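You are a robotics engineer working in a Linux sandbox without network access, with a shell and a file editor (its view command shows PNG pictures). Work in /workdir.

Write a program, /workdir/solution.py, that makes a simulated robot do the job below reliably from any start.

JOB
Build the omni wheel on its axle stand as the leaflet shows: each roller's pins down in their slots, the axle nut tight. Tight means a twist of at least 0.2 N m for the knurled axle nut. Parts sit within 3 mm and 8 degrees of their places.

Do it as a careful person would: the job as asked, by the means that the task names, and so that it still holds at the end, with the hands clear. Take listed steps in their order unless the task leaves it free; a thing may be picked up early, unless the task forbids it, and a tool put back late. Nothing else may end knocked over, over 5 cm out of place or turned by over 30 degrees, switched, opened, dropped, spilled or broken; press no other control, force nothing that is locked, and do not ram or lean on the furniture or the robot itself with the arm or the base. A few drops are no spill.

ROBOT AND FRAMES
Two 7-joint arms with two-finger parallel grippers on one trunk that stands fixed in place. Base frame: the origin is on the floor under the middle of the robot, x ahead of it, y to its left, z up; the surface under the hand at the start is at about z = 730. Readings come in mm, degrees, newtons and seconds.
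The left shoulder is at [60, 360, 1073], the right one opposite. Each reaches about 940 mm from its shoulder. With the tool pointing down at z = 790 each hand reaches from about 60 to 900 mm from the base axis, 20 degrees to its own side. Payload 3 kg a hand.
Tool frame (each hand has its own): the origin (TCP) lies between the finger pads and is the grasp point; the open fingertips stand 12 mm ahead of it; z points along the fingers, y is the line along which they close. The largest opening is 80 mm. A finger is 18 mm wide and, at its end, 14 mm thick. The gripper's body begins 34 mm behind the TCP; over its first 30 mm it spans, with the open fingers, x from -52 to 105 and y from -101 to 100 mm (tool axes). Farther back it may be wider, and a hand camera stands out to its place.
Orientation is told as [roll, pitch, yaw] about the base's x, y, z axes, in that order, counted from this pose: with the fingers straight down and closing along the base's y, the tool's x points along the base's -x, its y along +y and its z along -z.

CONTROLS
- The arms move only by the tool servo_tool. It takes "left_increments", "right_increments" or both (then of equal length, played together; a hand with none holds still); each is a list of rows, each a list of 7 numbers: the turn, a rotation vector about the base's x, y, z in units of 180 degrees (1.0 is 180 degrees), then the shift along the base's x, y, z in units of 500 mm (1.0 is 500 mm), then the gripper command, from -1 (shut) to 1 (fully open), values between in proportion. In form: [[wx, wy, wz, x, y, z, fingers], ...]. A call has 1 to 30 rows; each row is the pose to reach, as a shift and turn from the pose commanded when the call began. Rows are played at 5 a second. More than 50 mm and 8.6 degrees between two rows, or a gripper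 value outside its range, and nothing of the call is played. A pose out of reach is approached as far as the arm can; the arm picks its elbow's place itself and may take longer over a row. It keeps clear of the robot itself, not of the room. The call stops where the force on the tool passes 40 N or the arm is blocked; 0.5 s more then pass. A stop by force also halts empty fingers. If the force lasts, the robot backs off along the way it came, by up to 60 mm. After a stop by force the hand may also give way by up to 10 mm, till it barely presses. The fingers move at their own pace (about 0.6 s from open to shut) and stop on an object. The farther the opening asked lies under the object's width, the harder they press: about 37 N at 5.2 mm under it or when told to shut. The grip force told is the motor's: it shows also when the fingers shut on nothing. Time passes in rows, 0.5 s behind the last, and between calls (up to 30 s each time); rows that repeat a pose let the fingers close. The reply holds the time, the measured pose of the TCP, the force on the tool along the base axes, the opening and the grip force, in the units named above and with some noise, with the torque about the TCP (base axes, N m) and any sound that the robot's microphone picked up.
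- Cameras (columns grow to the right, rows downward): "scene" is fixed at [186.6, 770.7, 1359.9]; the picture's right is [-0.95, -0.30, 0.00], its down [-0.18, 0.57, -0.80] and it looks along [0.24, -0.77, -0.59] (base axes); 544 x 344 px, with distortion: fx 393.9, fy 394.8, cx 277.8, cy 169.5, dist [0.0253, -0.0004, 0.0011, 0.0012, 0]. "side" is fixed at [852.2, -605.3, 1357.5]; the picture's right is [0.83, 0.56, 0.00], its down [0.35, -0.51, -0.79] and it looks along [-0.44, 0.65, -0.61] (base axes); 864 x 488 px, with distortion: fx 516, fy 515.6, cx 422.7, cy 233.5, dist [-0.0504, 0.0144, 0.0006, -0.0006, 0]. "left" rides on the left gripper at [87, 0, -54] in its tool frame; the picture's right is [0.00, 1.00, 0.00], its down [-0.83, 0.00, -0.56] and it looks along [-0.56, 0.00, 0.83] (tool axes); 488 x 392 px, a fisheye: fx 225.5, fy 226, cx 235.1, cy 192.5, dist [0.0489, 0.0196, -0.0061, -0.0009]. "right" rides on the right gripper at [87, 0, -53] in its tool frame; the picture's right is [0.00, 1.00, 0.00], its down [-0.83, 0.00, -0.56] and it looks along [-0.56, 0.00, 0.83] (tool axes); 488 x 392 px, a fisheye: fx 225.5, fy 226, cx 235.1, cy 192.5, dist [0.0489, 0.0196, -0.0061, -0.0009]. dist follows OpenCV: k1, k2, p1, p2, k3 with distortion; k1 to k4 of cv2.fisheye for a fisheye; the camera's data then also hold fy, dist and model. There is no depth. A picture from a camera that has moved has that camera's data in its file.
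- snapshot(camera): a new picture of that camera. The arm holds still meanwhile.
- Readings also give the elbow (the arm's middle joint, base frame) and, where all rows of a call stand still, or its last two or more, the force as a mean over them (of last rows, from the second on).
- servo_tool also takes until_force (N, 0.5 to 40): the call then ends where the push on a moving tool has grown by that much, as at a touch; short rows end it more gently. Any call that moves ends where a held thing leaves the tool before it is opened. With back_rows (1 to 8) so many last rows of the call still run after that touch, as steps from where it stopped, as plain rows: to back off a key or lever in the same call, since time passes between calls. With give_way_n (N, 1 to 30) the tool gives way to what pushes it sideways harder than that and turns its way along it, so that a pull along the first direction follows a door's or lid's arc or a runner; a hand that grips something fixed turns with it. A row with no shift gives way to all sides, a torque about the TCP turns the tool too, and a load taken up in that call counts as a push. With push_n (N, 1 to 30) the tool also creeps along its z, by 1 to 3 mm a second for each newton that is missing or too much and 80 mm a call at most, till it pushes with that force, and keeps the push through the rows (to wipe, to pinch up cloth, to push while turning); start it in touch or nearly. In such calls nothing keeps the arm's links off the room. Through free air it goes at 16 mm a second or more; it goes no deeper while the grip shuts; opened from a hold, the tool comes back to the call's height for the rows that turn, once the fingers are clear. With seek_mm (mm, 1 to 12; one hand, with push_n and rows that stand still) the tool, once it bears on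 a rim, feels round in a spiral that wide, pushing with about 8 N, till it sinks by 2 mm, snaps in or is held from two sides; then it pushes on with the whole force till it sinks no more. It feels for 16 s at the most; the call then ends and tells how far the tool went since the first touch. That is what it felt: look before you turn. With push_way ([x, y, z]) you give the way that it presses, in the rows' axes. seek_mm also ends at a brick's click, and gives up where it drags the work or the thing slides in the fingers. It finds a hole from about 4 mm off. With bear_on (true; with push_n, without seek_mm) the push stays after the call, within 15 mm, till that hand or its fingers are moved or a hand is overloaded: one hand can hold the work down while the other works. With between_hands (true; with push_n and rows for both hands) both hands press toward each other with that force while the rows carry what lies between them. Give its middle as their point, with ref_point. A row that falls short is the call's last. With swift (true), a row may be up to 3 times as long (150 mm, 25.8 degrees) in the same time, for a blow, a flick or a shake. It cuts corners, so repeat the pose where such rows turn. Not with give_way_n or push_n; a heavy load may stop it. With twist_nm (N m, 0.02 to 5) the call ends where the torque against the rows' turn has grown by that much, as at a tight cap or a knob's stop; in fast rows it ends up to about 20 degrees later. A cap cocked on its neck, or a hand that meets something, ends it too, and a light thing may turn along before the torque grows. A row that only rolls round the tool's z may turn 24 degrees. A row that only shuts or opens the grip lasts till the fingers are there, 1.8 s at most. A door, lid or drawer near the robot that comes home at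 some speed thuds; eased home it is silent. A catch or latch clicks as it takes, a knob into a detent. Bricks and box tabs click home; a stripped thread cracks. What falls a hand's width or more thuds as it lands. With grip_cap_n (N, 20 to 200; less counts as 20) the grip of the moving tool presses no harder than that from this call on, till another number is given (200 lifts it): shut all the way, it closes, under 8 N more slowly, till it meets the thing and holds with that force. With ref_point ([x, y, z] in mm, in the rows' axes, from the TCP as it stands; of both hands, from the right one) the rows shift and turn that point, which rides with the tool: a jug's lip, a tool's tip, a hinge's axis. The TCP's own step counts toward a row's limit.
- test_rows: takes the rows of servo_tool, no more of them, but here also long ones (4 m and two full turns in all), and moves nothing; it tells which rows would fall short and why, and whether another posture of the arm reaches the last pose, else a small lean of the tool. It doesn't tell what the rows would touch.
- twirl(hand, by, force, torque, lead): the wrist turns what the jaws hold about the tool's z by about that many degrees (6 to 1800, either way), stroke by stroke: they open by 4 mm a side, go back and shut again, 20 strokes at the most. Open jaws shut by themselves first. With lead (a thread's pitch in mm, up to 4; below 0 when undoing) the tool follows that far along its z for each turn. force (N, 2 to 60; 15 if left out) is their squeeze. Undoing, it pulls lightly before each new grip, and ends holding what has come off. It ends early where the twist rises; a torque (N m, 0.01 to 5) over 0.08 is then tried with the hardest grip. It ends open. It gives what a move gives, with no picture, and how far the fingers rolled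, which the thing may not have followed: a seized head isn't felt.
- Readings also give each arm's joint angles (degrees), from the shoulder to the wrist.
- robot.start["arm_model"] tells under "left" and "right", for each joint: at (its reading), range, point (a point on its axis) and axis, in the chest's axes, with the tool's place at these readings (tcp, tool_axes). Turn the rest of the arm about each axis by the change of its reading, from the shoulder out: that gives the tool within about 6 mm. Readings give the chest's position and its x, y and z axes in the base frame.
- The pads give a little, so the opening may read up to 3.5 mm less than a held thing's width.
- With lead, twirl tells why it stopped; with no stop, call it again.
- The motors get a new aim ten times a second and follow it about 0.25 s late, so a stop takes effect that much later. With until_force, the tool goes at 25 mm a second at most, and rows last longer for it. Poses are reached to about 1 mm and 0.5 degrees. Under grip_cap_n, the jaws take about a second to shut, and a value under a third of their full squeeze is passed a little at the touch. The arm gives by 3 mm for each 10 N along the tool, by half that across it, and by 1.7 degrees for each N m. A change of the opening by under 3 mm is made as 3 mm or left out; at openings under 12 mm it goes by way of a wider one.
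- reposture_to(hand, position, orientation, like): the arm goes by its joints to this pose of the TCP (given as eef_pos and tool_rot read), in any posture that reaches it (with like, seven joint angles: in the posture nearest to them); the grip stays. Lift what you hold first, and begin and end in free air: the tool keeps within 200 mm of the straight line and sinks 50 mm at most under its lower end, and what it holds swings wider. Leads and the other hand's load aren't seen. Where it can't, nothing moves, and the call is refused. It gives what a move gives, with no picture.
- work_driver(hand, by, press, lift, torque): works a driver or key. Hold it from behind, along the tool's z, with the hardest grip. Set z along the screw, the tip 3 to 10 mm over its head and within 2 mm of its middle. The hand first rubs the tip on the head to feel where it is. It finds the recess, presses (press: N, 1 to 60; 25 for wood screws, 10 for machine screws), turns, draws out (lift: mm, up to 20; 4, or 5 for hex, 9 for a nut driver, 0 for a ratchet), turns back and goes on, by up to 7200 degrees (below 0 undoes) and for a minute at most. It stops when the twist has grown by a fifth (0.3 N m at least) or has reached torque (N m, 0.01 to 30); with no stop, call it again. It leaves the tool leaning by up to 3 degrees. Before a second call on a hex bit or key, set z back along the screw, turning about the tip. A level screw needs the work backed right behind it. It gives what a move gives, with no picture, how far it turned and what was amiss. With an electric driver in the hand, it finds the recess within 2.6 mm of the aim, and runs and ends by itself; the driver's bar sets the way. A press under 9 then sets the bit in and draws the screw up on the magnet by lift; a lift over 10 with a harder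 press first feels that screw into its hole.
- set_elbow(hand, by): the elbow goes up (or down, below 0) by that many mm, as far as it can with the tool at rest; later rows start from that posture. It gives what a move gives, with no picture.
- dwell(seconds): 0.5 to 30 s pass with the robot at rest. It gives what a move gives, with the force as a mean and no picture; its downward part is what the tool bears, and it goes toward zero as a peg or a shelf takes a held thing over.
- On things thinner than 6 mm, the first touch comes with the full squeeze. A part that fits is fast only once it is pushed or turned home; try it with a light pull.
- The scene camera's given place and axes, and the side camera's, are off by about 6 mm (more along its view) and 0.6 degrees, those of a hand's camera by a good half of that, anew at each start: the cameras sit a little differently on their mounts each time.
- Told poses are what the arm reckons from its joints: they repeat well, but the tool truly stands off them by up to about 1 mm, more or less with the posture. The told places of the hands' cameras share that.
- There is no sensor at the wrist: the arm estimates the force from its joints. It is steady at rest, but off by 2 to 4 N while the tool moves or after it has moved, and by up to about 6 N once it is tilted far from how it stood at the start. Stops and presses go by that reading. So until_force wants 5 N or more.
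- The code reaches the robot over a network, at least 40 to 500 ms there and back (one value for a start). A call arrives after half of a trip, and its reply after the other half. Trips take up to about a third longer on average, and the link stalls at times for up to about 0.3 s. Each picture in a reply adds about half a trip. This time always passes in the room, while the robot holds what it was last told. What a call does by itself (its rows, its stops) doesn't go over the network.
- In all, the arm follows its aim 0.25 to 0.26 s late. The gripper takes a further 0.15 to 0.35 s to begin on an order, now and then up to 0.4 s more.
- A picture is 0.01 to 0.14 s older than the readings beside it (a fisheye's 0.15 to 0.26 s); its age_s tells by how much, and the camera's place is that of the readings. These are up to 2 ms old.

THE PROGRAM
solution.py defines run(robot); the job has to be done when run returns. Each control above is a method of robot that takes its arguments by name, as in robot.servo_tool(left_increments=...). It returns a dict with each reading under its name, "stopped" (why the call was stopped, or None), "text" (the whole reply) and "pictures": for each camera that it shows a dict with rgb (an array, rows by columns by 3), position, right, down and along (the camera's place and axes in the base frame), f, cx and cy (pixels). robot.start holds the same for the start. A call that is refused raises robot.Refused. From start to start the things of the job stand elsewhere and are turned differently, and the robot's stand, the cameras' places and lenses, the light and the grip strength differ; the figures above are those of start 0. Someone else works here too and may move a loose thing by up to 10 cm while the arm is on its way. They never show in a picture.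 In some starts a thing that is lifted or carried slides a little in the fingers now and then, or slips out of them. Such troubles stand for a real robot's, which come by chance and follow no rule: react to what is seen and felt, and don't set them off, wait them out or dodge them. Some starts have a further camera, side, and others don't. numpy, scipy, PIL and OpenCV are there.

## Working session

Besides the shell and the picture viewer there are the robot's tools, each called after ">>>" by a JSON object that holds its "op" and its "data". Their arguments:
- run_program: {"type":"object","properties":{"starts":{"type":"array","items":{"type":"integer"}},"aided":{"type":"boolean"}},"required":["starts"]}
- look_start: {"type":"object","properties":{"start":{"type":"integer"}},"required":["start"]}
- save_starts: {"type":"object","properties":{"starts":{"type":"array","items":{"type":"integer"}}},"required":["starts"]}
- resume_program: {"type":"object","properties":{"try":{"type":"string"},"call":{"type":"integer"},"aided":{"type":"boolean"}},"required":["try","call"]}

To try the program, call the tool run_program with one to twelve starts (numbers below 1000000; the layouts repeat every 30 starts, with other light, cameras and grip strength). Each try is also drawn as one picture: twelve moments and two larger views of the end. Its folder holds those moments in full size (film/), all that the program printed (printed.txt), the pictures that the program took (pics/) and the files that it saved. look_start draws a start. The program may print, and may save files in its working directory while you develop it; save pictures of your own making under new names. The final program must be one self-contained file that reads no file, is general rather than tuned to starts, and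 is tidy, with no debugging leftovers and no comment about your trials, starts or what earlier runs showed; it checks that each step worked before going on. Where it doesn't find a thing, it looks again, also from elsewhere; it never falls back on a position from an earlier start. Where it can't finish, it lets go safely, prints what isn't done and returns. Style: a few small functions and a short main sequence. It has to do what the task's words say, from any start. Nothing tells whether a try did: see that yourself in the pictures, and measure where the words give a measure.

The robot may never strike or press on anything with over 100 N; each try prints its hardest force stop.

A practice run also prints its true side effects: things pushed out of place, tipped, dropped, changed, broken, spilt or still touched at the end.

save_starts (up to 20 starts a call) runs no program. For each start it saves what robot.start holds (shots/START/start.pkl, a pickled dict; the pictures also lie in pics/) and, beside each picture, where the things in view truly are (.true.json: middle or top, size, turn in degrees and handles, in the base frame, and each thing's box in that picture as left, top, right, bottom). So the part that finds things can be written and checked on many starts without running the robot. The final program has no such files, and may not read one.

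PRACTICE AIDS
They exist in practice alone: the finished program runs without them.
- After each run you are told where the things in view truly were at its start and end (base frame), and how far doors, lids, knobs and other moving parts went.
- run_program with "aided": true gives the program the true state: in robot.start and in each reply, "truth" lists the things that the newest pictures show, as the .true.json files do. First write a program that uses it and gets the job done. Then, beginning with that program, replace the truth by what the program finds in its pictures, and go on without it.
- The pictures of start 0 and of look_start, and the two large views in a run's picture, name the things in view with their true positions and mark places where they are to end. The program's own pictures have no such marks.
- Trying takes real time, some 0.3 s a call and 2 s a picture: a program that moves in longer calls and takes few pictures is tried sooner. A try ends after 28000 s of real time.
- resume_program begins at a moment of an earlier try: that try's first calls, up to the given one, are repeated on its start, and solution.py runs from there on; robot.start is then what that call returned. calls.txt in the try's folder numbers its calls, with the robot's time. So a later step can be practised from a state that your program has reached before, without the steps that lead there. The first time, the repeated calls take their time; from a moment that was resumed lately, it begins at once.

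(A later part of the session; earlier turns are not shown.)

>>> {"op": "run_program", "data": {"starts": [6,7,10,21,22,23], "aided": true}}

```text
start 6: the program ran to its end; ended at 231 s after 145 calls; force stops 0; side effects: none; picture: runs/011_start6/film.png
truly, at the start (base frame, mm): axle stand middle [437.0, 3.0, 785.0], turned 120.0 degrees; roller carrier middle [383.0, 133.0, 749.0], turned 3.0 degrees; double carrier middle [620.0, 236.0, 752.0], turned 178.0 degrees; spoked cover middle [475.0, 275.0, 750.0], turned 50.0 degrees; rubber roller middle [453.0, -167.0, 753.0], turned -88.0 degrees; rubber roller middle [455.0, -209.0, 753.0], turned -88.0 degrees; rubber roller middle [456.0, -251.0, 753.0], turned -88.0 degrees; rubber roller middle [457.0, -293.0, 753.0], turned -88.0 degrees; rubber roller middle [553.0, -164.0, 753.0], turned -88.0 degrees; rubber roller middle [555.0, -206.0, 753.0], turned -88.0 degrees; rubber roller middle [556.0, -248.0, 753.0], turned -88.0 degrees; rubber roller middle [557.0, -290.0, 753.0], turned -88.0 degrees; knurled axle nut middle [437.0, -111.0, 749.0], turned 150.0 degrees; blue project board middle [524.0, -24.0, 743.0], turned -88.0 degrees; omni wheel leaflet middle [849.0, -51.0, 863.0], turned -99.0 degrees; servo horn pack middle [570.0, 420.0, 738.0], turned -12.0 degrees
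truly, at the end (base frame, mm): axle stand middle [437.0, 3.0, 785.0], turned 120.0 degrees; roller carrier middle [383.0, 132.0, 749.0], turned 3.0 degrees; double carrier middle [620.0, 236.0, 752.0], turned 178.0 degrees; spoked cover middle [475.0, 275.0, 750.0], turned 50.0 degrees; rubber roller middle [453.0, -167.0, 753.0], turned -88.0 degrees; rubber roller middle [455.0, -209.0, 753.0], turned -88.0 degrees; rubber roller middle [457.0, -251.0, 753.0], turned -88.0 degrees; rubber roller middle [457.0, -293.0, 753.0], turned -88.0 degrees; rubber roller middle [554.0, -164.0, 753.0], turned -88.0 degrees; rubber roller middle [555.0, -205.0, 753.0], turned -88.0 degrees; rubber roller middle [556.0, -248.0, 753.0], turned -88.0 degrees; rubber roller middle [557.0, -290.0, 753.0], turned -88.0 degrees; knurled axle nut middle [437.0, -111.0, 749.0], turned 150.0 degrees; blue project board middle [524.0, -24.0, 743.0], turned -88.0 degrees; brown mailer right front ear middle [410.0, 595.0, 731.0], turned to -0.0 degrees (shut 90.0, open 0.0); brown mailer front wall middle [409.0, 710.0, 731.0], turned to 0.0 degrees (shut 90.0, open 0.0)
truly, parts that move: brown mailer right front ear turns from 90 (shut) to 0 (open) degrees: -0 at the start, -0 to -0 on the way, -0 at the end; brown mailer front wall turns from 90 (shut) to 0 (open) degrees: 0 at the start, 0 to 0 on the way, 0 at the end
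0 A 18.6 18.6 22.1 [([0.0, 0.0, 1.0], -88.0, 11)]
1 A 18.6 18.6 22.1 [([0.0, 0.0, 2.0], -88.0, 13)]
2 B 31.0 31.0 21.6 [([0.0, 1.0, 0.0], -88.0, 11)]
3 A 18.6 18.6 22.0 [([1.0, 1.0, 1.0], -88.0, 9)]
4 A 18.6 18.6 21.8 [([2.0, 0.0, 0.0], -88.0, 12)]
5 B 31.0 31.0 21.7 [([1.0, -0.0, 1.0], -88.0, 11)]
6 A 18.6 18.6 22.0 [([0.0, 0.0, 0.0], -88.0, 11)]
7 A 18.6 18.6 22.1 [([1.0, -1.0, 1.0], -88.0, 13)]
8 B 31.0 31.0 21.8 [([0.0, 1.0, 0.0], -88.0, 11)]
9 A 18.6 18.6 21.9 [([0.0, 0.0, 0.0], -88.0, 11)]
10 A 18.6 18.6 21.9 [([1.0, -0.0, 1.0], -88.0, 9)]
11 B 31.0 31.0 22.2 [([1.0, -0.0, 1.0], -88.0, 11)]

start 7: the program ran to its end; ended at 240 s after 153 calls; force stops 0; side effects: none; picture: runs/011_start7/film.png
truly, at the start (base frame, mm): axle stand middle [493.0, 64.0, 785.0], turned -42.0 degrees; roller carrier middle [520.0, 220.0, 749.0], turned -162.0 degrees; double carrier middle [600.0, 418.0, 752.0], turned -122.0 degrees; spoked cover middle [647.0, 212.0, 750.0], turned -82.0 degrees; rubber roller middle [449.0, -31.0, 753.0], turned -92.0 degrees; rubber roller middle [447.0, -73.0, 753.0], turned -92.0 degrees; rubber roller middle [446.0, -115.0, 753.0], turned -92.0 degrees; rubber roller middle [445.0, -157.0, 753.0], turned -92.0 degrees; rubber roller middle [548.0, -34.0, 753.0], turned -92.0 degrees; rubber roller middle [547.0, -76.0, 753.0], turned -92.0 degrees; rubber roller middle [546.0, -118.0, 753.0], turned -92.0 degrees; rubber roller middle [545.0, -160.0, 753.0], turned -92.0 degrees; knurled axle nut middle [604.0, 122.0, 749.0], turned 25.0 degrees; omni wheel leaflet middle [822.0, 56.0, 863.0], turned -88.0 degrees; blue project board middle [527.0, 107.0, 743.0], turned -92.0 degrees
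truly, at the end (base frame, mm): axle stand middle [493.0, 64.0, 785.0], turned -42.0 degrees; roller carrier middle [520.0, 220.0, 749.0], turned -162.0 degrees; double carrier middle [600.0, 418.0, 752.0], turned -122.0 degrees; spoked cover middle [647.0, 212.0, 750.0], turned -82.0 degrees; rubber roller middle [449.0, -31.0, 753.0], turned -92.0 degrees; rubber roller middle [447.0, -73.0, 753.0], turned -92.0 degrees; rubber roller middle [446.0, -115.0, 753.0], turned -92.0 degrees; rubber roller middle [445.0, -157.0, 753.0], turned -91.0 degrees; rubber roller middle [548.0, -34.0, 753.0], turned -92.0 degrees; rubber roller middle [548.0, -76.0, 753.0], turned -92.0 degrees; rubber roller middle [546.0, -118.0, 753.0], turned -92.0 degrees; rubber roller middle [546.0, -160.0, 753.0], turned -92.0 degrees; knurled axle nut middle [604.0, 122.0, 749.0], turned 25.0 degrees; blue project board middle [527.0, 107.0, 743.0], turned -92.0 degrees; brown mailer right front ear middle [410.0, 745.0, 731.0], turned to -0.0 degrees (shut 90.0, open 0.0); brown mailer right inner wall middle [497.0, 666.0, 731.0], turned to 0.0 degrees (shut 90.0, open 0.0)
truly, parts that move: brown mailer right front ear turns from 90 (shut) to 0 (open) degrees: -0 at the start, -0 to -0 on the way, -0 at the end; brown mailer right inner wall turns from 90 (shut) to 0 (open) degrees: 0 at the start, 0 to 0 on the way, 0 at the end
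0 A 18.2 18.2 40.3 [([-0.0, -1.0, 0.0], -92.0, 11)]
1 A 18.2 18.1 40.4 [([-0.0, -0.0, -1.0], -92.0, 11)]
   STOP stopped in row 5 (right hand): the force on the tool changed by as much as was asked; the  [446.70 -73.00 756.50 | r-0.1 p0.1 y-2.1] err [-0.3  0.   0.  -0.1  0.1 -0.1] F [-0.1  1.2  2.2] Tz 0.05 gap 18.1 gf 39.8 t 31.6
2 B 30.7 30.7 39.9 [([0.0, 0.0, -1.0], -91.0, 12)]
   STOP stopped in row 5 (right hand): the force on the tool changed by as much as was asked; the  [446.10 -114.80 770.30 | r0.1 p0.2 y-92.0] err [ 0.1  0.2  0.3  0.2 -0.1 -0. ] F [-0.5  1.3  0.8] Tz 0.08 gap 30.7 gf 39.5 t 69.1
3 A 18.4 18.4 39.5 [([-0.0, 0.0, 0.0], -92.0, 10)]
4 A 18.2 18.1 40.0 [([0.0, 0.0, 1.0], -92.0, 10)]
5 B 30.7 30.7 40.4 [([1.0, 0.0, 1.0], -92.0, 11)]
6 A 18.2 18.1 40.2 [([0.0, -0.0, 0.0], -92.0, 10)]
7 A 18.2 18.1 39.5 [([-1.0, -0.0, -0.0], -92.0, 11)]
   STOP stopped in row 5 (right hand): the force on the tool changed by as much as was asked; the  [545.90 -160.10 756.70 | r0.0 p-0.3 y-2.0] err [ 0.9 -0.1  0.2 -0.  -0.3 -0. ] F [1.  0.9 1.1] Tz 0.03 gap 18.1 gf 39.8 t 151.5
8 B 30.7 30.7 40.0 [([0.0, 0.0, 1.0], -93.0, 10)]
9 A 18.2 18.2 40.2 [([1.0, -0.0, 1.0], -91.0, 10)]
10 A 18.4 18.4 40.1 [([1.0, -0.0, 2.0], -92.0, 9)]
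   STOP stopped in row 5 (right hand): the force on the tool changed by as much as was asked; the  [445.20 -115.30 758.50 | r0.0 p0.1 y-1.9] err [-0.8 -0.3  2.   0.   0.1  0.1] F [-0.3  0.6  0.8] Tz 0.13 gap 18.2 gf 39.6 t 220.5
11 B 30.7 30.7 40.0 [([0.0, 0.0, 1.0], -90.0, 10)]

start 10: the program ran to its end; ended at 245 s after 148 calls; force stops 2, the hardest at 41 N; side effects: none; picture: runs/011_start10/film.png
truly, at the start (base frame, mm): axle stand middle [384.0, -12.0, 785.0], turned 2.0 degrees; roller carrier middle [282.0, 104.0, 749.0], turned 58.0 degrees; double carrier middle [428.0, 333.0, 752.0], turned -45.0 degrees; spoked cover middle [563.0, 72.0, 750.0], turned -96.0 degrees; rubber roller middle [357.0, -93.0, 753.0], turned -87.0 degrees; rubber roller middle [358.0, -135.0, 753.0], turned -87.0 degrees; rubber roller middle [360.0, -177.0, 753.0], turned -87.0 degrees; rubber roller middle [362.0, -219.0, 753.0], turned -87.0 degrees; rubber roller middle [456.0, -88.0, 753.0], turned -87.0 degrees; rubber roller middle [458.0, -130.0, 753.0], turned -87.0 degrees; rubber roller middle [460.0, -172.0, 753.0], turned -87.0 degrees; rubber roller middle [462.0, -214.0, 753.0], turned -87.0 degrees; knurled axle nut middle [471.0, 141.0, 749.0], turned -119.0 degrees; blue project board middle [425.0, 51.0, 743.0], turned -87.0 degrees; omni wheel leaflet middle [771.0, 125.0, 863.0], turned -89.0 degrees; servo horn pack middle [470.0, 520.0, 738.0], turned -12.0 degrees
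truly, at the end (base frame, mm): axle stand middle [397.0, -20.0, 785.0], turned -19.0 degrees; roller carrier middle [282.0, 103.0, 749.0], turned 58.0 degrees; double carrier middle [428.0, 333.0, 752.0], turned -45.0 degrees; spoked cover middle [563.0, 72.0, 750.0], turned -96.0 degrees; rubber roller middle [351.0, -76.0, 752.0], turned -167.0 degrees; rubber roller middle [359.0, -135.0, 753.0], turned -87.0 degrees; rubber roller middle [361.0, -176.0, 753.0], turned -87.0 degrees; rubber roller middle [362.0, -219.0, 753.0], turned -87.0 degrees; rubber roller middle [456.0, -88.0, 753.0], turned -88.0 degrees; rubber roller middle [458.0, -130.0, 753.0], turned -88.0 degrees; rubber roller middle [460.0, -172.0, 753.0], turned -87.0 degrees; rubber roller middle [462.0, -214.0, 753.0], turned 93.0 degrees; knurled axle nut middle [471.0, 141.0, 749.0], turned -119.0 degrees; blue project board middle [425.0, 51.0, 743.0], turned -87.0 degrees; brown mailer right inner wall middle [397.0, 616.0, 731.0], turned to 0.0 degrees (shut 90.0, open 0.0); brown mailer right wall top middle [397.0, 650.0, 731.0], turned to 0.0 degrees (shut 90.0, open 0.0)
truly, parts that move: brown mailer right inner wall turns from 90 (shut) to 0 (open) degrees: 0 at the start, 0 to 0 on the way, 0 at the end; brown mailer right wall top turns from 90 (shut) to 0 (open) degrees: 0 at the start, 0 to 0 on the way, 0 at the end; brown mailer right front ear turns from 90 (shut) to 0 (open) degrees: -0 at the start, -0 to -0 on the way, -0 at the end
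0 A 18.4 18.4 28.4 [([1.0, -0.0, 2.0], -88.0, 11)]
1 A 18.4 18.4 29.4 [([0.0, -0.0, 1.0], -87.0, 11)]
2 B 31.0 31.0 28.9 [([-0.0, 0.0, 0.0], -87.0, 11)]
   STOP stopped in row 2 (right hand): the force on the tool changed by as much as was asked; the  [359.60 -177.30 779.00 | r0.1 p0.1 y-86.9] err [-0.4 -0.3  9.   0.1 -0.1  0.1] F [ 0.9 -0.6 -0.3] Tz 0.08 gap 31.0 gf 29.0 t 53.6
3 A 18.4 18.4 29.0 [([0.0, -0.0, 1.0], -87.0, 10)]
   STOP stopped in row 5 (right hand): the force on the tool changed by as much as was asked; the  [362.00 -219.00 758.50 | r0.0 p-0.1 y2.8] err [ 0.   0.   2.   0.  -0.1 -0.2] F [ 0.2 -0.1  0.7] Tz 0.13 gap 18.4 gf 29.0 t 73.4
4 A 18.4 18.4 29.5 [([-1.0, -0.0, 1.0], -87.0, 13)]
   STOP stopped in row 5 (right hand): the force on the tool changed by as much as was asked; the  [456.70 -86.90 759.10 | r0.0 p0.0 y3.3] err [0.7 1.1 2.6 0.  0.  0.3] F [0.5 0.3 0.6] Tz 0.16 gap 18.4 gf 29.3 t 92.2
5 B 31.0 31.0 29.3 [([-0.0, 0.0, 1.0], -87.0, 11)]
6 A 18.4 18.4 29.3 [([1.0, -1.0, 1.0], -87.0, 9)]
7 A 18.4 18.4 29.3 [([0.0, -1.0, 1.0], -87.0, 9)]
   STOP stopped in row 5 (right hand): the force on the tool changed by as much as was asked; the  [462.40 -215.80 760.00 | r-0.1 p0.1 y2.7] err [ 0.4 -1.8  3.5 -0.1  0.1 -0.3] F [ 1.  -1.   0.1] Tz 0.07 gap 18.4 gf 29.0 t 147.2
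   STOP stopped in row 8 (right hand): the force on the tool passed its limit at 41 N (the reading [360.60 -38.00 838.50 | r-2.0 p-0.4 y41.6] err [  3.6  45.8  39.9  -2.4   0.  106.5] F [ 1.1 -0.9  6.2] Tz 0.14 gap 31.0 gf 28.8 t 179.5
8 B 31.0 31.0 28.8 [([0.0, -1.0, 0.0], 41.0, 11)]
   STOP stopped in row 5 (right hand): the force on the tool passed its limit at 40 N (the reading [359.80 -46.90 830.90 | r-2.0 p-0.7 y21.9] err [  2.8  46.1  51.9  -2.4   0.6 108.9] F [ 0.5 -0.9  3.2] Tz 0.0 gap 31.0 gf 28.8 t 181.3
   STOP stopped in row 3 (right hand): the force on the tool changed by as much as was asked; the  [360.10 -48.40 830.40 | r-2.2 p-0.6 y19.0] err [ 2.  25.7 35.4 -1.5 -0.  61.3] F [0.1 1.8 1.5] Tz 0.04 gap 31.0 gf 28.7 t 182.6
9 A 18.2 18.2 29.5 [([0.0, -0.0, 0.0], -87.0, 11)]
10 A 18.4 18.4 28.7 [([1.0, 0.0, 1.0], -87.0, 15)]
11 B 31.0 31.0 29.1 [([-0.0, -1.0, 0.0], -87.0, 11)]

start 21: the program ran to its end; ended at 294 s after 159 calls; force stops 3, the hardest at 40 N; side effects: none; picture: runs/011_start21/film.png
truly, at the start (base frame, mm): axle stand middle [460.0, 81.0, 785.0], turned 77.0 degrees; roller carrier middle [327.0, 75.0, 749.0], turned -46.0 degrees; double carrier middle [363.0, 408.0, 752.0], turned -26.0 degrees; spoked cover middle [396.0, 225.0, 750.0], turned -53.0 degrees; rubber roller middle [355.0, -51.0, 753.0], turned -90.0 degrees; rubber roller middle [355.0, -93.0, 753.0], turned -90.0 degrees; rubber roller middle [355.0, -135.0, 753.0], turned -90.0 degrees; rubber roller middle [355.0, -177.0, 753.0], turned -90.0 degrees; rubber roller middle [455.0, -51.0, 753.0], turned -90.0 degrees; rubber roller middle [455.0, -93.0, 753.0], turned -90.0 degrees; rubber roller middle [455.0, -135.0, 753.0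], turned -90.0 degrees; rubber roller middle [455.0, -177.0, 753.0], turned -90.0 degrees; knurled axle nut middle [578.0, 139.0, 749.0], turned -100.0 degrees; blue project board middle [431.0, 89.0, 743.0], turned -90.0 degrees; omni wheel leaflet middle [742.0, 156.0, 863.0], turned -86.0 degrees; servo horn pack middle [470.0, 520.0, 738.0], turned -12.0 degrees
truly, at the end (base frame, mm): axle stand middle [460.0, 81.0, 785.0], turned 76.0 degrees; roller carrier middle [327.0, 74.0, 749.0], turned -46.0 degrees; double carrier middle [363.0, 407.0, 752.0], turned -26.0 degrees; spoked cover middle [396.0, 225.0, 750.0], turned -53.0 degrees; rubber roller middle [355.0, -51.0, 753.0], turned -90.0 degrees; rubber roller middle [355.0, -93.0, 753.0], turned -90.0 degrees; rubber roller middle [355.0, -134.0, 753.0], turned -90.0 degrees; rubber roller middle [355.0, -176.0, 753.0], turned -90.0 degrees; rubber roller middle [434.0, -28.0, 752.0], turned 87.0 degrees; rubber roller middle [455.0, -93.0, 753.0], turned -90.0 degrees; rubber roller middle [455.0, -135.0, 753.0], turned -90.0 degrees; rubber roller middle [455.0, -177.0, 753.0], turned -90.0 degrees; knurled axle nut middle [578.0, 139.0, 749.0], turned -100.0 degrees; blue project board middle [431.0, 89.0, 743.0], turned -90.0 degrees; brown mailer right inner wall middle [397.0, 616.0, 731.0], turned to 0.0 degrees (shut 90.0, open 0.0); brown mailer right wall top middle [397.0, 650.0, 731.0], turned to 0.0 degrees (shut 90.0, open 0.0)
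truly, parts that move: brown mailer right inner wall turns from 90 (shut) to 0 (open) degrees: 0 at the start, 0 to 0 on the way, 0 at the end; brown mailer right wall top turns from 90 (shut) to 0 (open) degrees: 0 at the start, 0 to 0 on the way, 0 at the end; brown mailer right front ear turns from 90 (shut) to 0 (open) degrees: -0 at the start, -0 to -0 on the way, -0 at the end
0 A 18.3 18.3 37.1 [([1.0, 0.0, 1.0], -90.0, 10)]
1 A 18.3 18.3 37.3 [([1.0, 0.0, 1.0], -90.0, 9)]
2 B 30.9 30.9 36.8 [([-0.0, 1.0, 0.0], -90.0, 11)]
3 A 18.3 18.3 36.6 [([0.0, -0.0, 1.0], -90.0, 13)]
   STOP stopped in row 3 (right hand): the force on the tool passed its limit at 40 N (the reading [455.00 67.20 840.10 | r-0.1 p0.1 y0.0] err [ 0.000e+00  1.182e+02  5.960e+01 -1.000e-01  1.000e-01  0.000e+00] F [ 0.4 -1.2 -0.3] Tz 0.02 gap 18.3 gf 37.1 t 109.4
4 A 18.3 18.3 37.1 [([1.0, -0.0, 1.0], -90.0, 9)]
   STOP stopped in row 2 (right hand): the force on the tool passed its limit at 40 N (the reading [455.50 65.20 840.20 | r0.4 p-0.1 y0.2] err [ 5.000e-01  1.162e+02  7.470e+01  4.000e-01 -1.000e-01  2.000e-01] F [ 1.1 -1.9  0.7] Tz -0.01 gap 18.3 gf 37.1 t 110.6
   STOP stopped in row 4 (right hand): the force on the tool changed by as much as was asked; the  [455.40 62.80 839.90 | r0.4 p-0.1 y0.1] err [ 0.1 34.7 26.4  0.1 -0.  -0. ] F [ 1.  -2.   1.3] Tz 0.08 gap 18.3 gf 36.7 t 112.0
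   STOP stopped in row 2 (right hand): the force on the tool passed its limit at 40 N (the reading [454.30 58.00 840.00 | r0.6 p-0.1 y0.2] err [-7.00e-01  1.09e+02  2.45e+01  6.00e-01 -1.00e-01  2.00e-01] F [ 0.4 -2.4  0.2] Tz -0.14 gap 30.3 gf 0.1 t 114.4
5 B 30.9 30.9 36.7 [([0.0, -0.0, 1.0], -90.0, 11)]
6 A 18.3 18.3 37.0 [([1.0, -1.0, 0.0], -90.0, 10)]
7 A 18.3 18.3 36.7 [([-0.0, -1.0, 1.0], -90.0, 9)]
8 B 30.9 30.9 37.0 [([-0.0, 0.0, 0.0], -90.0, 11)]
9 A 18.3 18.3 36.7 [([-0.0, 0.0, 1.0], -90.0, 10)]
10 A 18.3 18.3 37.3 [([-1.0, 1.0, 1.0], -91.0, 10)]
   STOP stopped in row 3 (right hand): the force on the tool changed by as much as was asked; the  [355.30 -135.60 764.90 | r-0.0 p-0.2 y0.1] err [ 0.3 -0.6  8.4  0.  -0.2  0.1] F [-1.2 -2.4  0.6] Tz 0.08 gap 18.3 gf 37.0 t 250.4
11 B 30.9 30.9 36.3 [([-1.0, 1.0, 1.0], -90.0, 11)]

start 22: the program crashed; ended at 170 s after 114 calls; force stops 0; side effects: none; picture: runs/011_start22/film.png
truly, at the start (base frame, mm): axle stand middle [421.0, 23.0, 785.0], turned -107.0 degrees; roller carrier middle [292.0, 51.0, 749.0], turned -174.0 degrees; double carrier middle [356.0, 297.0, 752.0], turned 91.0 degrees; spoked cover middle [530.0, 165.0, 750.0], turned 124.0 degrees; rubber roller middle [361.0, -91.0, 753.0], turned -87.0 degrees; rubber roller middle [363.0, -133.0, 753.0], turned -87.0 degrees; rubber roller middle [365.0, -175.0, 753.0], turned -87.0 degrees; rubber roller middle [366.0, -217.0, 753.0], turned -87.0 degrees; rubber roller middle [461.0, -86.0, 753.0], turned -87.0 degrees; rubber roller middle [463.0, -128.0, 753.0], turned -87.0 degrees; rubber roller middle [465.0, -170.0, 753.0], turned -87.0 degrees; rubber roller middle [466.0, -212.0, 753.0], turned -87.0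 degrees; knurled axle nut middle [358.0, 159.0, 749.0], turned -155.0 degrees; blue project board middle [430.0, 53.0, 743.0], turned -87.0 degrees; omni wheel leaflet middle [738.0, 110.0, 863.0], turned -95.0 degrees; servo horn pack middle [470.0, 470.0, 738.0], turned -12.0 degrees
truly, at the end (base frame, mm): axle stand middle [421.0, 23.0, 785.0], turned -107.0 degrees; roller carrier middle [292.0, 50.0, 749.0], turned -174.0 degrees; double carrier middle [356.0, 296.0, 752.0], turned 91.0 degrees; spoked cover middle [530.0, 165.0, 750.0], turned 124.0 degrees; rubber roller middle [361.0, -96.0, 761.0], turned -103.0 degrees; rubber roller middle [363.0, -133.0, 753.0], turned -87.0 degrees; rubber roller middle [365.0, -175.0, 753.0], turned -87.0 degrees; rubber roller middle [366.0, -217.0, 753.0], turned -88.0 degrees; rubber roller middle [461.0, -87.0, 753.0], turned -87.0 degrees; rubber roller middle [463.0, -128.0, 753.0], turned -87.0 degrees; rubber roller middle [465.0, -170.0, 753.0], turned -87.0 degrees; rubber roller middle [467.0, -212.0, 753.0], turned -87.0 degrees; knurled axle nut middle [358.0, 158.0, 749.0], turned -155.0 degrees; blue project board middle [430.0, 53.0, 743.0], turned -87.0 degrees; brown mailer right front ear middle [310.0, 645.0, 731.0], turned to -0.0 degrees (shut 90.0, open 0.0); brown mailer right inner wall middle [397.0, 566.0, 731.0], turned to 0.0 degrees (shut 90.0, open 0.0)
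truly, parts that move: brown mailer right front ear turns from 90 (shut) to 0 (open) degrees: -0 at the start, -0 to -0 on the way, -0 at the end; brown mailer right inner wall turns from 90 (shut) to 0 (open) degrees: 0 at the start, 0 to 0 on the way, 0 at the end; brown mailer right wall top turns from 90 (shut) to 0 (open) degrees: 0 at the start, 0 to 0 on the way, 0 at the end
0 A 18.5 18.5 27.1 [([-1.0, 0.0, 1.0], -88.0, 11)]
1 A 18.5 18.5 26.4 [([1.0, -0.0, 0.0], -87.0, 11)]
2 B 30.8 30.8 27.5 [([0.0, 1.0, 1.0], -87.0, 11)]
3 A 18.5 18.5 26.8 [([0.0, -0.0, 0.0], -87.0, 10)]
4 A 18.5 18.2 27.2 [([0.0, -1.0, 0.0], -87.0, 10)]
5 B 30.8 30.8 27.5 [([1.0, -0.0, 1.0], -87.0, 11)]
6 A 18.5 18.5 26.5 [([-0.0, -0.0, 0.0], -87.0, 9)]
7 A 18.5 18.5 26.9 [([0.0, -1.0, 1.0], -87.0, 9)]
8 B 31.1 30.8 26.3 [([1.0, 1.0, 0.0], -102.0, 11)]
   STOP stopped in row 3 (right hand): the force on the tool changed by as much as was asked; the  [360.00 -96.90 778.70 | r0.6 p-0.3 y-101.4] err [ -1.   -5.9   8.7  -0.3  -0.6 -14.4] F [ 2.3 -0.2 -0.1] Tz -0.09 gap 30.8 gf 27.1 t 167.1
   STOP None [359.60 -96.50 783.20 | r0.5 p-0.1 y-131.6] err [ -0.9  -2.5 -20.1  -0.3   0.  138.9] F [ 0.6 -0.3 -1.9] Tz -0.07 gap 38.9 gf 0.1 t 170.0 !right hand out of reach, approached as far as the arm can: row 5 (row 5: joint 7 at its end (1 is at the shoulder); short by 1.0 mm and 7.0 degrees)
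Traceback (most recent call last):
  File "solution.py", line 327, in run
    try: main(robot)
         ~~~~^^^^^^^
  File "solution.py", line 380, in main
    R.move(raised(H,10));R.move(raised(H,1),10,until_force=6);R.fingers(39 if B else 30);R.move(raised(H,60))
                                                                                         ~~~~~~^^^^^^^^^^^^^^
  File "solution.py", line 315, in move
    stopped = self.play(poses[k:k + 23], **options)
  File "solution.py", line 303, in play
    reply = self.robot.servo_tool(**{self.name + "_increments": rows}, **options)
Refused: row 1 steps farther than a row can; nothing moved

start 23: the program ran to its end; ended at 340 s after 159 calls; force stops 10, the hardest at 56 N; side effects: none; picture: runs/011_start23/film.png
truly, at the start (base frame, mm): axle stand middle [359.0, 42.0, 785.0], turned -32.0 degrees; roller carrier middle [355.0, 236.0, 749.0], turned -83.0 degrees; double carrier middle [557.0, 210.0, 752.0], turned -93.0 degrees; spoked cover middle [511.0, 65.0, 750.0], turned -96.0 degrees; rubber roller middle [348.0, -39.0, 753.0], turned -91.0 degrees; rubber roller middle [347.0, -81.0, 753.0], turned -91.0 degrees; rubber roller middle [346.0, -123.0, 753.0], turned -91.0 degrees; rubber roller middle [345.0, -165.0, 753.0], turned -91.0 degrees; rubber roller middle [448.0, -42.0, 753.0], turned -91.0 degrees; rubber roller middle [447.0, -84.0, 753.0], turned -91.0 degrees; rubber roller middle [446.0, -126.0, 753.0], turned -91.0 degrees; rubber roller middle [445.0, -168.0, 753.0], turned -91.0 degrees; knurled axle nut middle [344.0, 145.0, 749.0], turned -146.0 degrees; omni wheel leaflet middle [760.0, 210.0, 863.0], turned -100.0 degrees; blue project board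 middle [427.0, 99.0, 743.0], turned -91.0 degrees; servo horn pack middle [470.0, 620.0, 738.0], turned -12.0 degrees
truly, at the end (base frame, mm): axle stand middle [360.0, 20.0, 785.0], turned -29.0 degrees; roller carrier middle [355.0, 236.0, 749.0], turned -83.0 degrees; double carrier middle [557.0, 210.0, 752.0], turned -93.0 degrees; spoked cover middle [511.0, 65.0, 750.0], turned -96.0 degrees; rubber roller middle [347.0, 123.0, 752.0], turned 93.0 degrees; rubber roller middle [347.0, -81.0, 753.0], turned -91.0 degrees; rubber roller middle [345.0, -123.0, 753.0], turned -91.0 degrees; rubber roller middle [345.0, -165.0, 759.0], turned -26.0 degrees; rubber roller middle [448.0, -42.0, 753.0], turned -91.0 degrees; rubber roller middle [448.0, -84.0, 753.0], turned -92.0 degrees; rubber roller middle [446.0, -126.0, 753.0], turned -91.0 degrees; rubber roller middle [445.0, -168.0, 753.0], turned -91.0 degrees; knurled axle nut middle [344.0, 145.0, 749.0], turned -146.0 degrees; blue project board middle [427.0, 99.0, 743.0], turned -91.0 degrees; servo horn pack middle [470.0, 620.0, 738.0], turned -12.0 degrees; brown mailer right inner wall middle [397.0, 716.0, 731.0], turned to 0.0 degrees (shut 90.0, open 0.0)
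truly, parts that move: brown mailer right inner wall turns from 90 (shut) to 0 (open) degrees: 0 at the start, 0 to 0 on the way, 0 at the end
]
7 A 18.5 18.5 26.0 [([-0.0, -1.0, 0.0], -91.0, 10)]
   STOP stopped in row 5 (right hand): the force on the tool passed its limit at 40 N (the reading [349.90 30.50 834.20 | r1.0 p0.8 y-90.5] err [ 1.9 69.5 40.2  0.8 -1.   0.5] F [ 0.  -0.5  0.6] Tz 0.06 gap 31.1 gf 25.9 t 239.9
8 B 30.8 31.1 25.9 [([0.0, 0.0, 2.0], -90.0, 11)]
   STOP stopped in row 3 (right hand): the force on the tool passed its limit at 42 N (the reading [350.00 28.30 835.70 | r1.8 p2.2 y-89.7] err [ 2.  67.3 56.7  2.2 -1.8  1.3] F [-1.5  5.   2.1] Tz 0.1 gap 30.8 gf 25.9 t 241.9
   STOP stopped in row 4 (right hand): the force on the tool changed by as much as was asked; the  [350.00 28.40 835.00 | r1.9 p2.6 y-89.5] err [ 1.  32.3 30.8  1.5 -1.   0.8] F [-0.5  3.2 -0.2] Tz 0.07 gap 30.8 gf 25.9 t 243.6
   STOP stopped in row 3 (right hand): the force on the tool passed its limit at 40 N (the reading [348.70 -81.50 791.10 | r-0.1 p-0.5 y-1.2] err [ 1.7 -0.5 23.6 -0.1 -0.5 -0.2] F [ 0.9 -0.9  1.4] Tz 0.03 gap 29.7 gf 0.1 t 257.9
   STOP stopped in row 3 (right hand): the force on the tool changed by as much as was asked; the  [348.70 -81.40 790.80 | r0.1 p-0.7 y-1.1] err [ 1.7 -0.4 35.3  0.1 -0.7 -0.1] F [-0.6 -1.6  1. ] Tz -0.01 gap 29.7 gf 0.0 t 259.3
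   STOP stopped in row 4 (right hand): the force on the tool passed its limit at 40 N (the reading [347.30 8.10 829.10 | r0.2 p-0.2 y-1.0] err [ 0.3 89.1 48.6  0.2 -0.2  0. ] F [-0.7  0.5  2. ] Tz 0.02 gap 6.3 gf 0.1 t 266.1
9 A 0.0 6.3 0.1 []
   STOP stopped in row 2 (right hand): the force on the tool passed its limit at 56 N (the reading [347.10 2.80 826.40 | r1.9 p-1.3 y-0.2] err [ 0.1 83.8 60.9  1.9 -1.3  0.8] F [-1.4 -0.2  0. ] Tz 0.17 gap 4.5 gf 0.0 t 268.1
   STOP stopped in row 3 (right hand): the force on the tool changed by as much as was asked; the  [347.60 1.50 826.00 | r1.6 p-1.2 y-0.3] err [ 0.5 33.7 28.8  0.5 -0.4  0.2] F [-2.4 -3.7  1.3] Tz 0.03 gap 0.0 gf 20.0 t 269.7
   STOP stopped in row 3 (right hand): the force on the tool passed its limit at 40 N (the reading [351.00 -39.10 832.70 | r3.2 p-1.7 y0.0] err [ 4.  41.9 17.2  3.2 -1.7  1. ] F [0.9 0.  0.1] Tz 0.14 gap 30.1 gf 0.1 t 273.2
10 A 18.5 18.2 25.8 [([0.0, -0.0, 1.0], -91.0, 11)]
11 B 30.8 30.8 25.7 [([-0.0, 0.0, 0.0], -87.0, 81)]
   STOP stopped in row 3 (right hand): the force on the tool changed by as much as was asked; the  [343.70 -165.10 780.10 | r-0.5 p-0.2 y-90.8] err [-1.3 -0.1 10.1 -0.2  0.5  0.2] F [-0.2  1.3  0.8] Tz 0.09 gap 30.8 gf 26.1 t 334.8
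```

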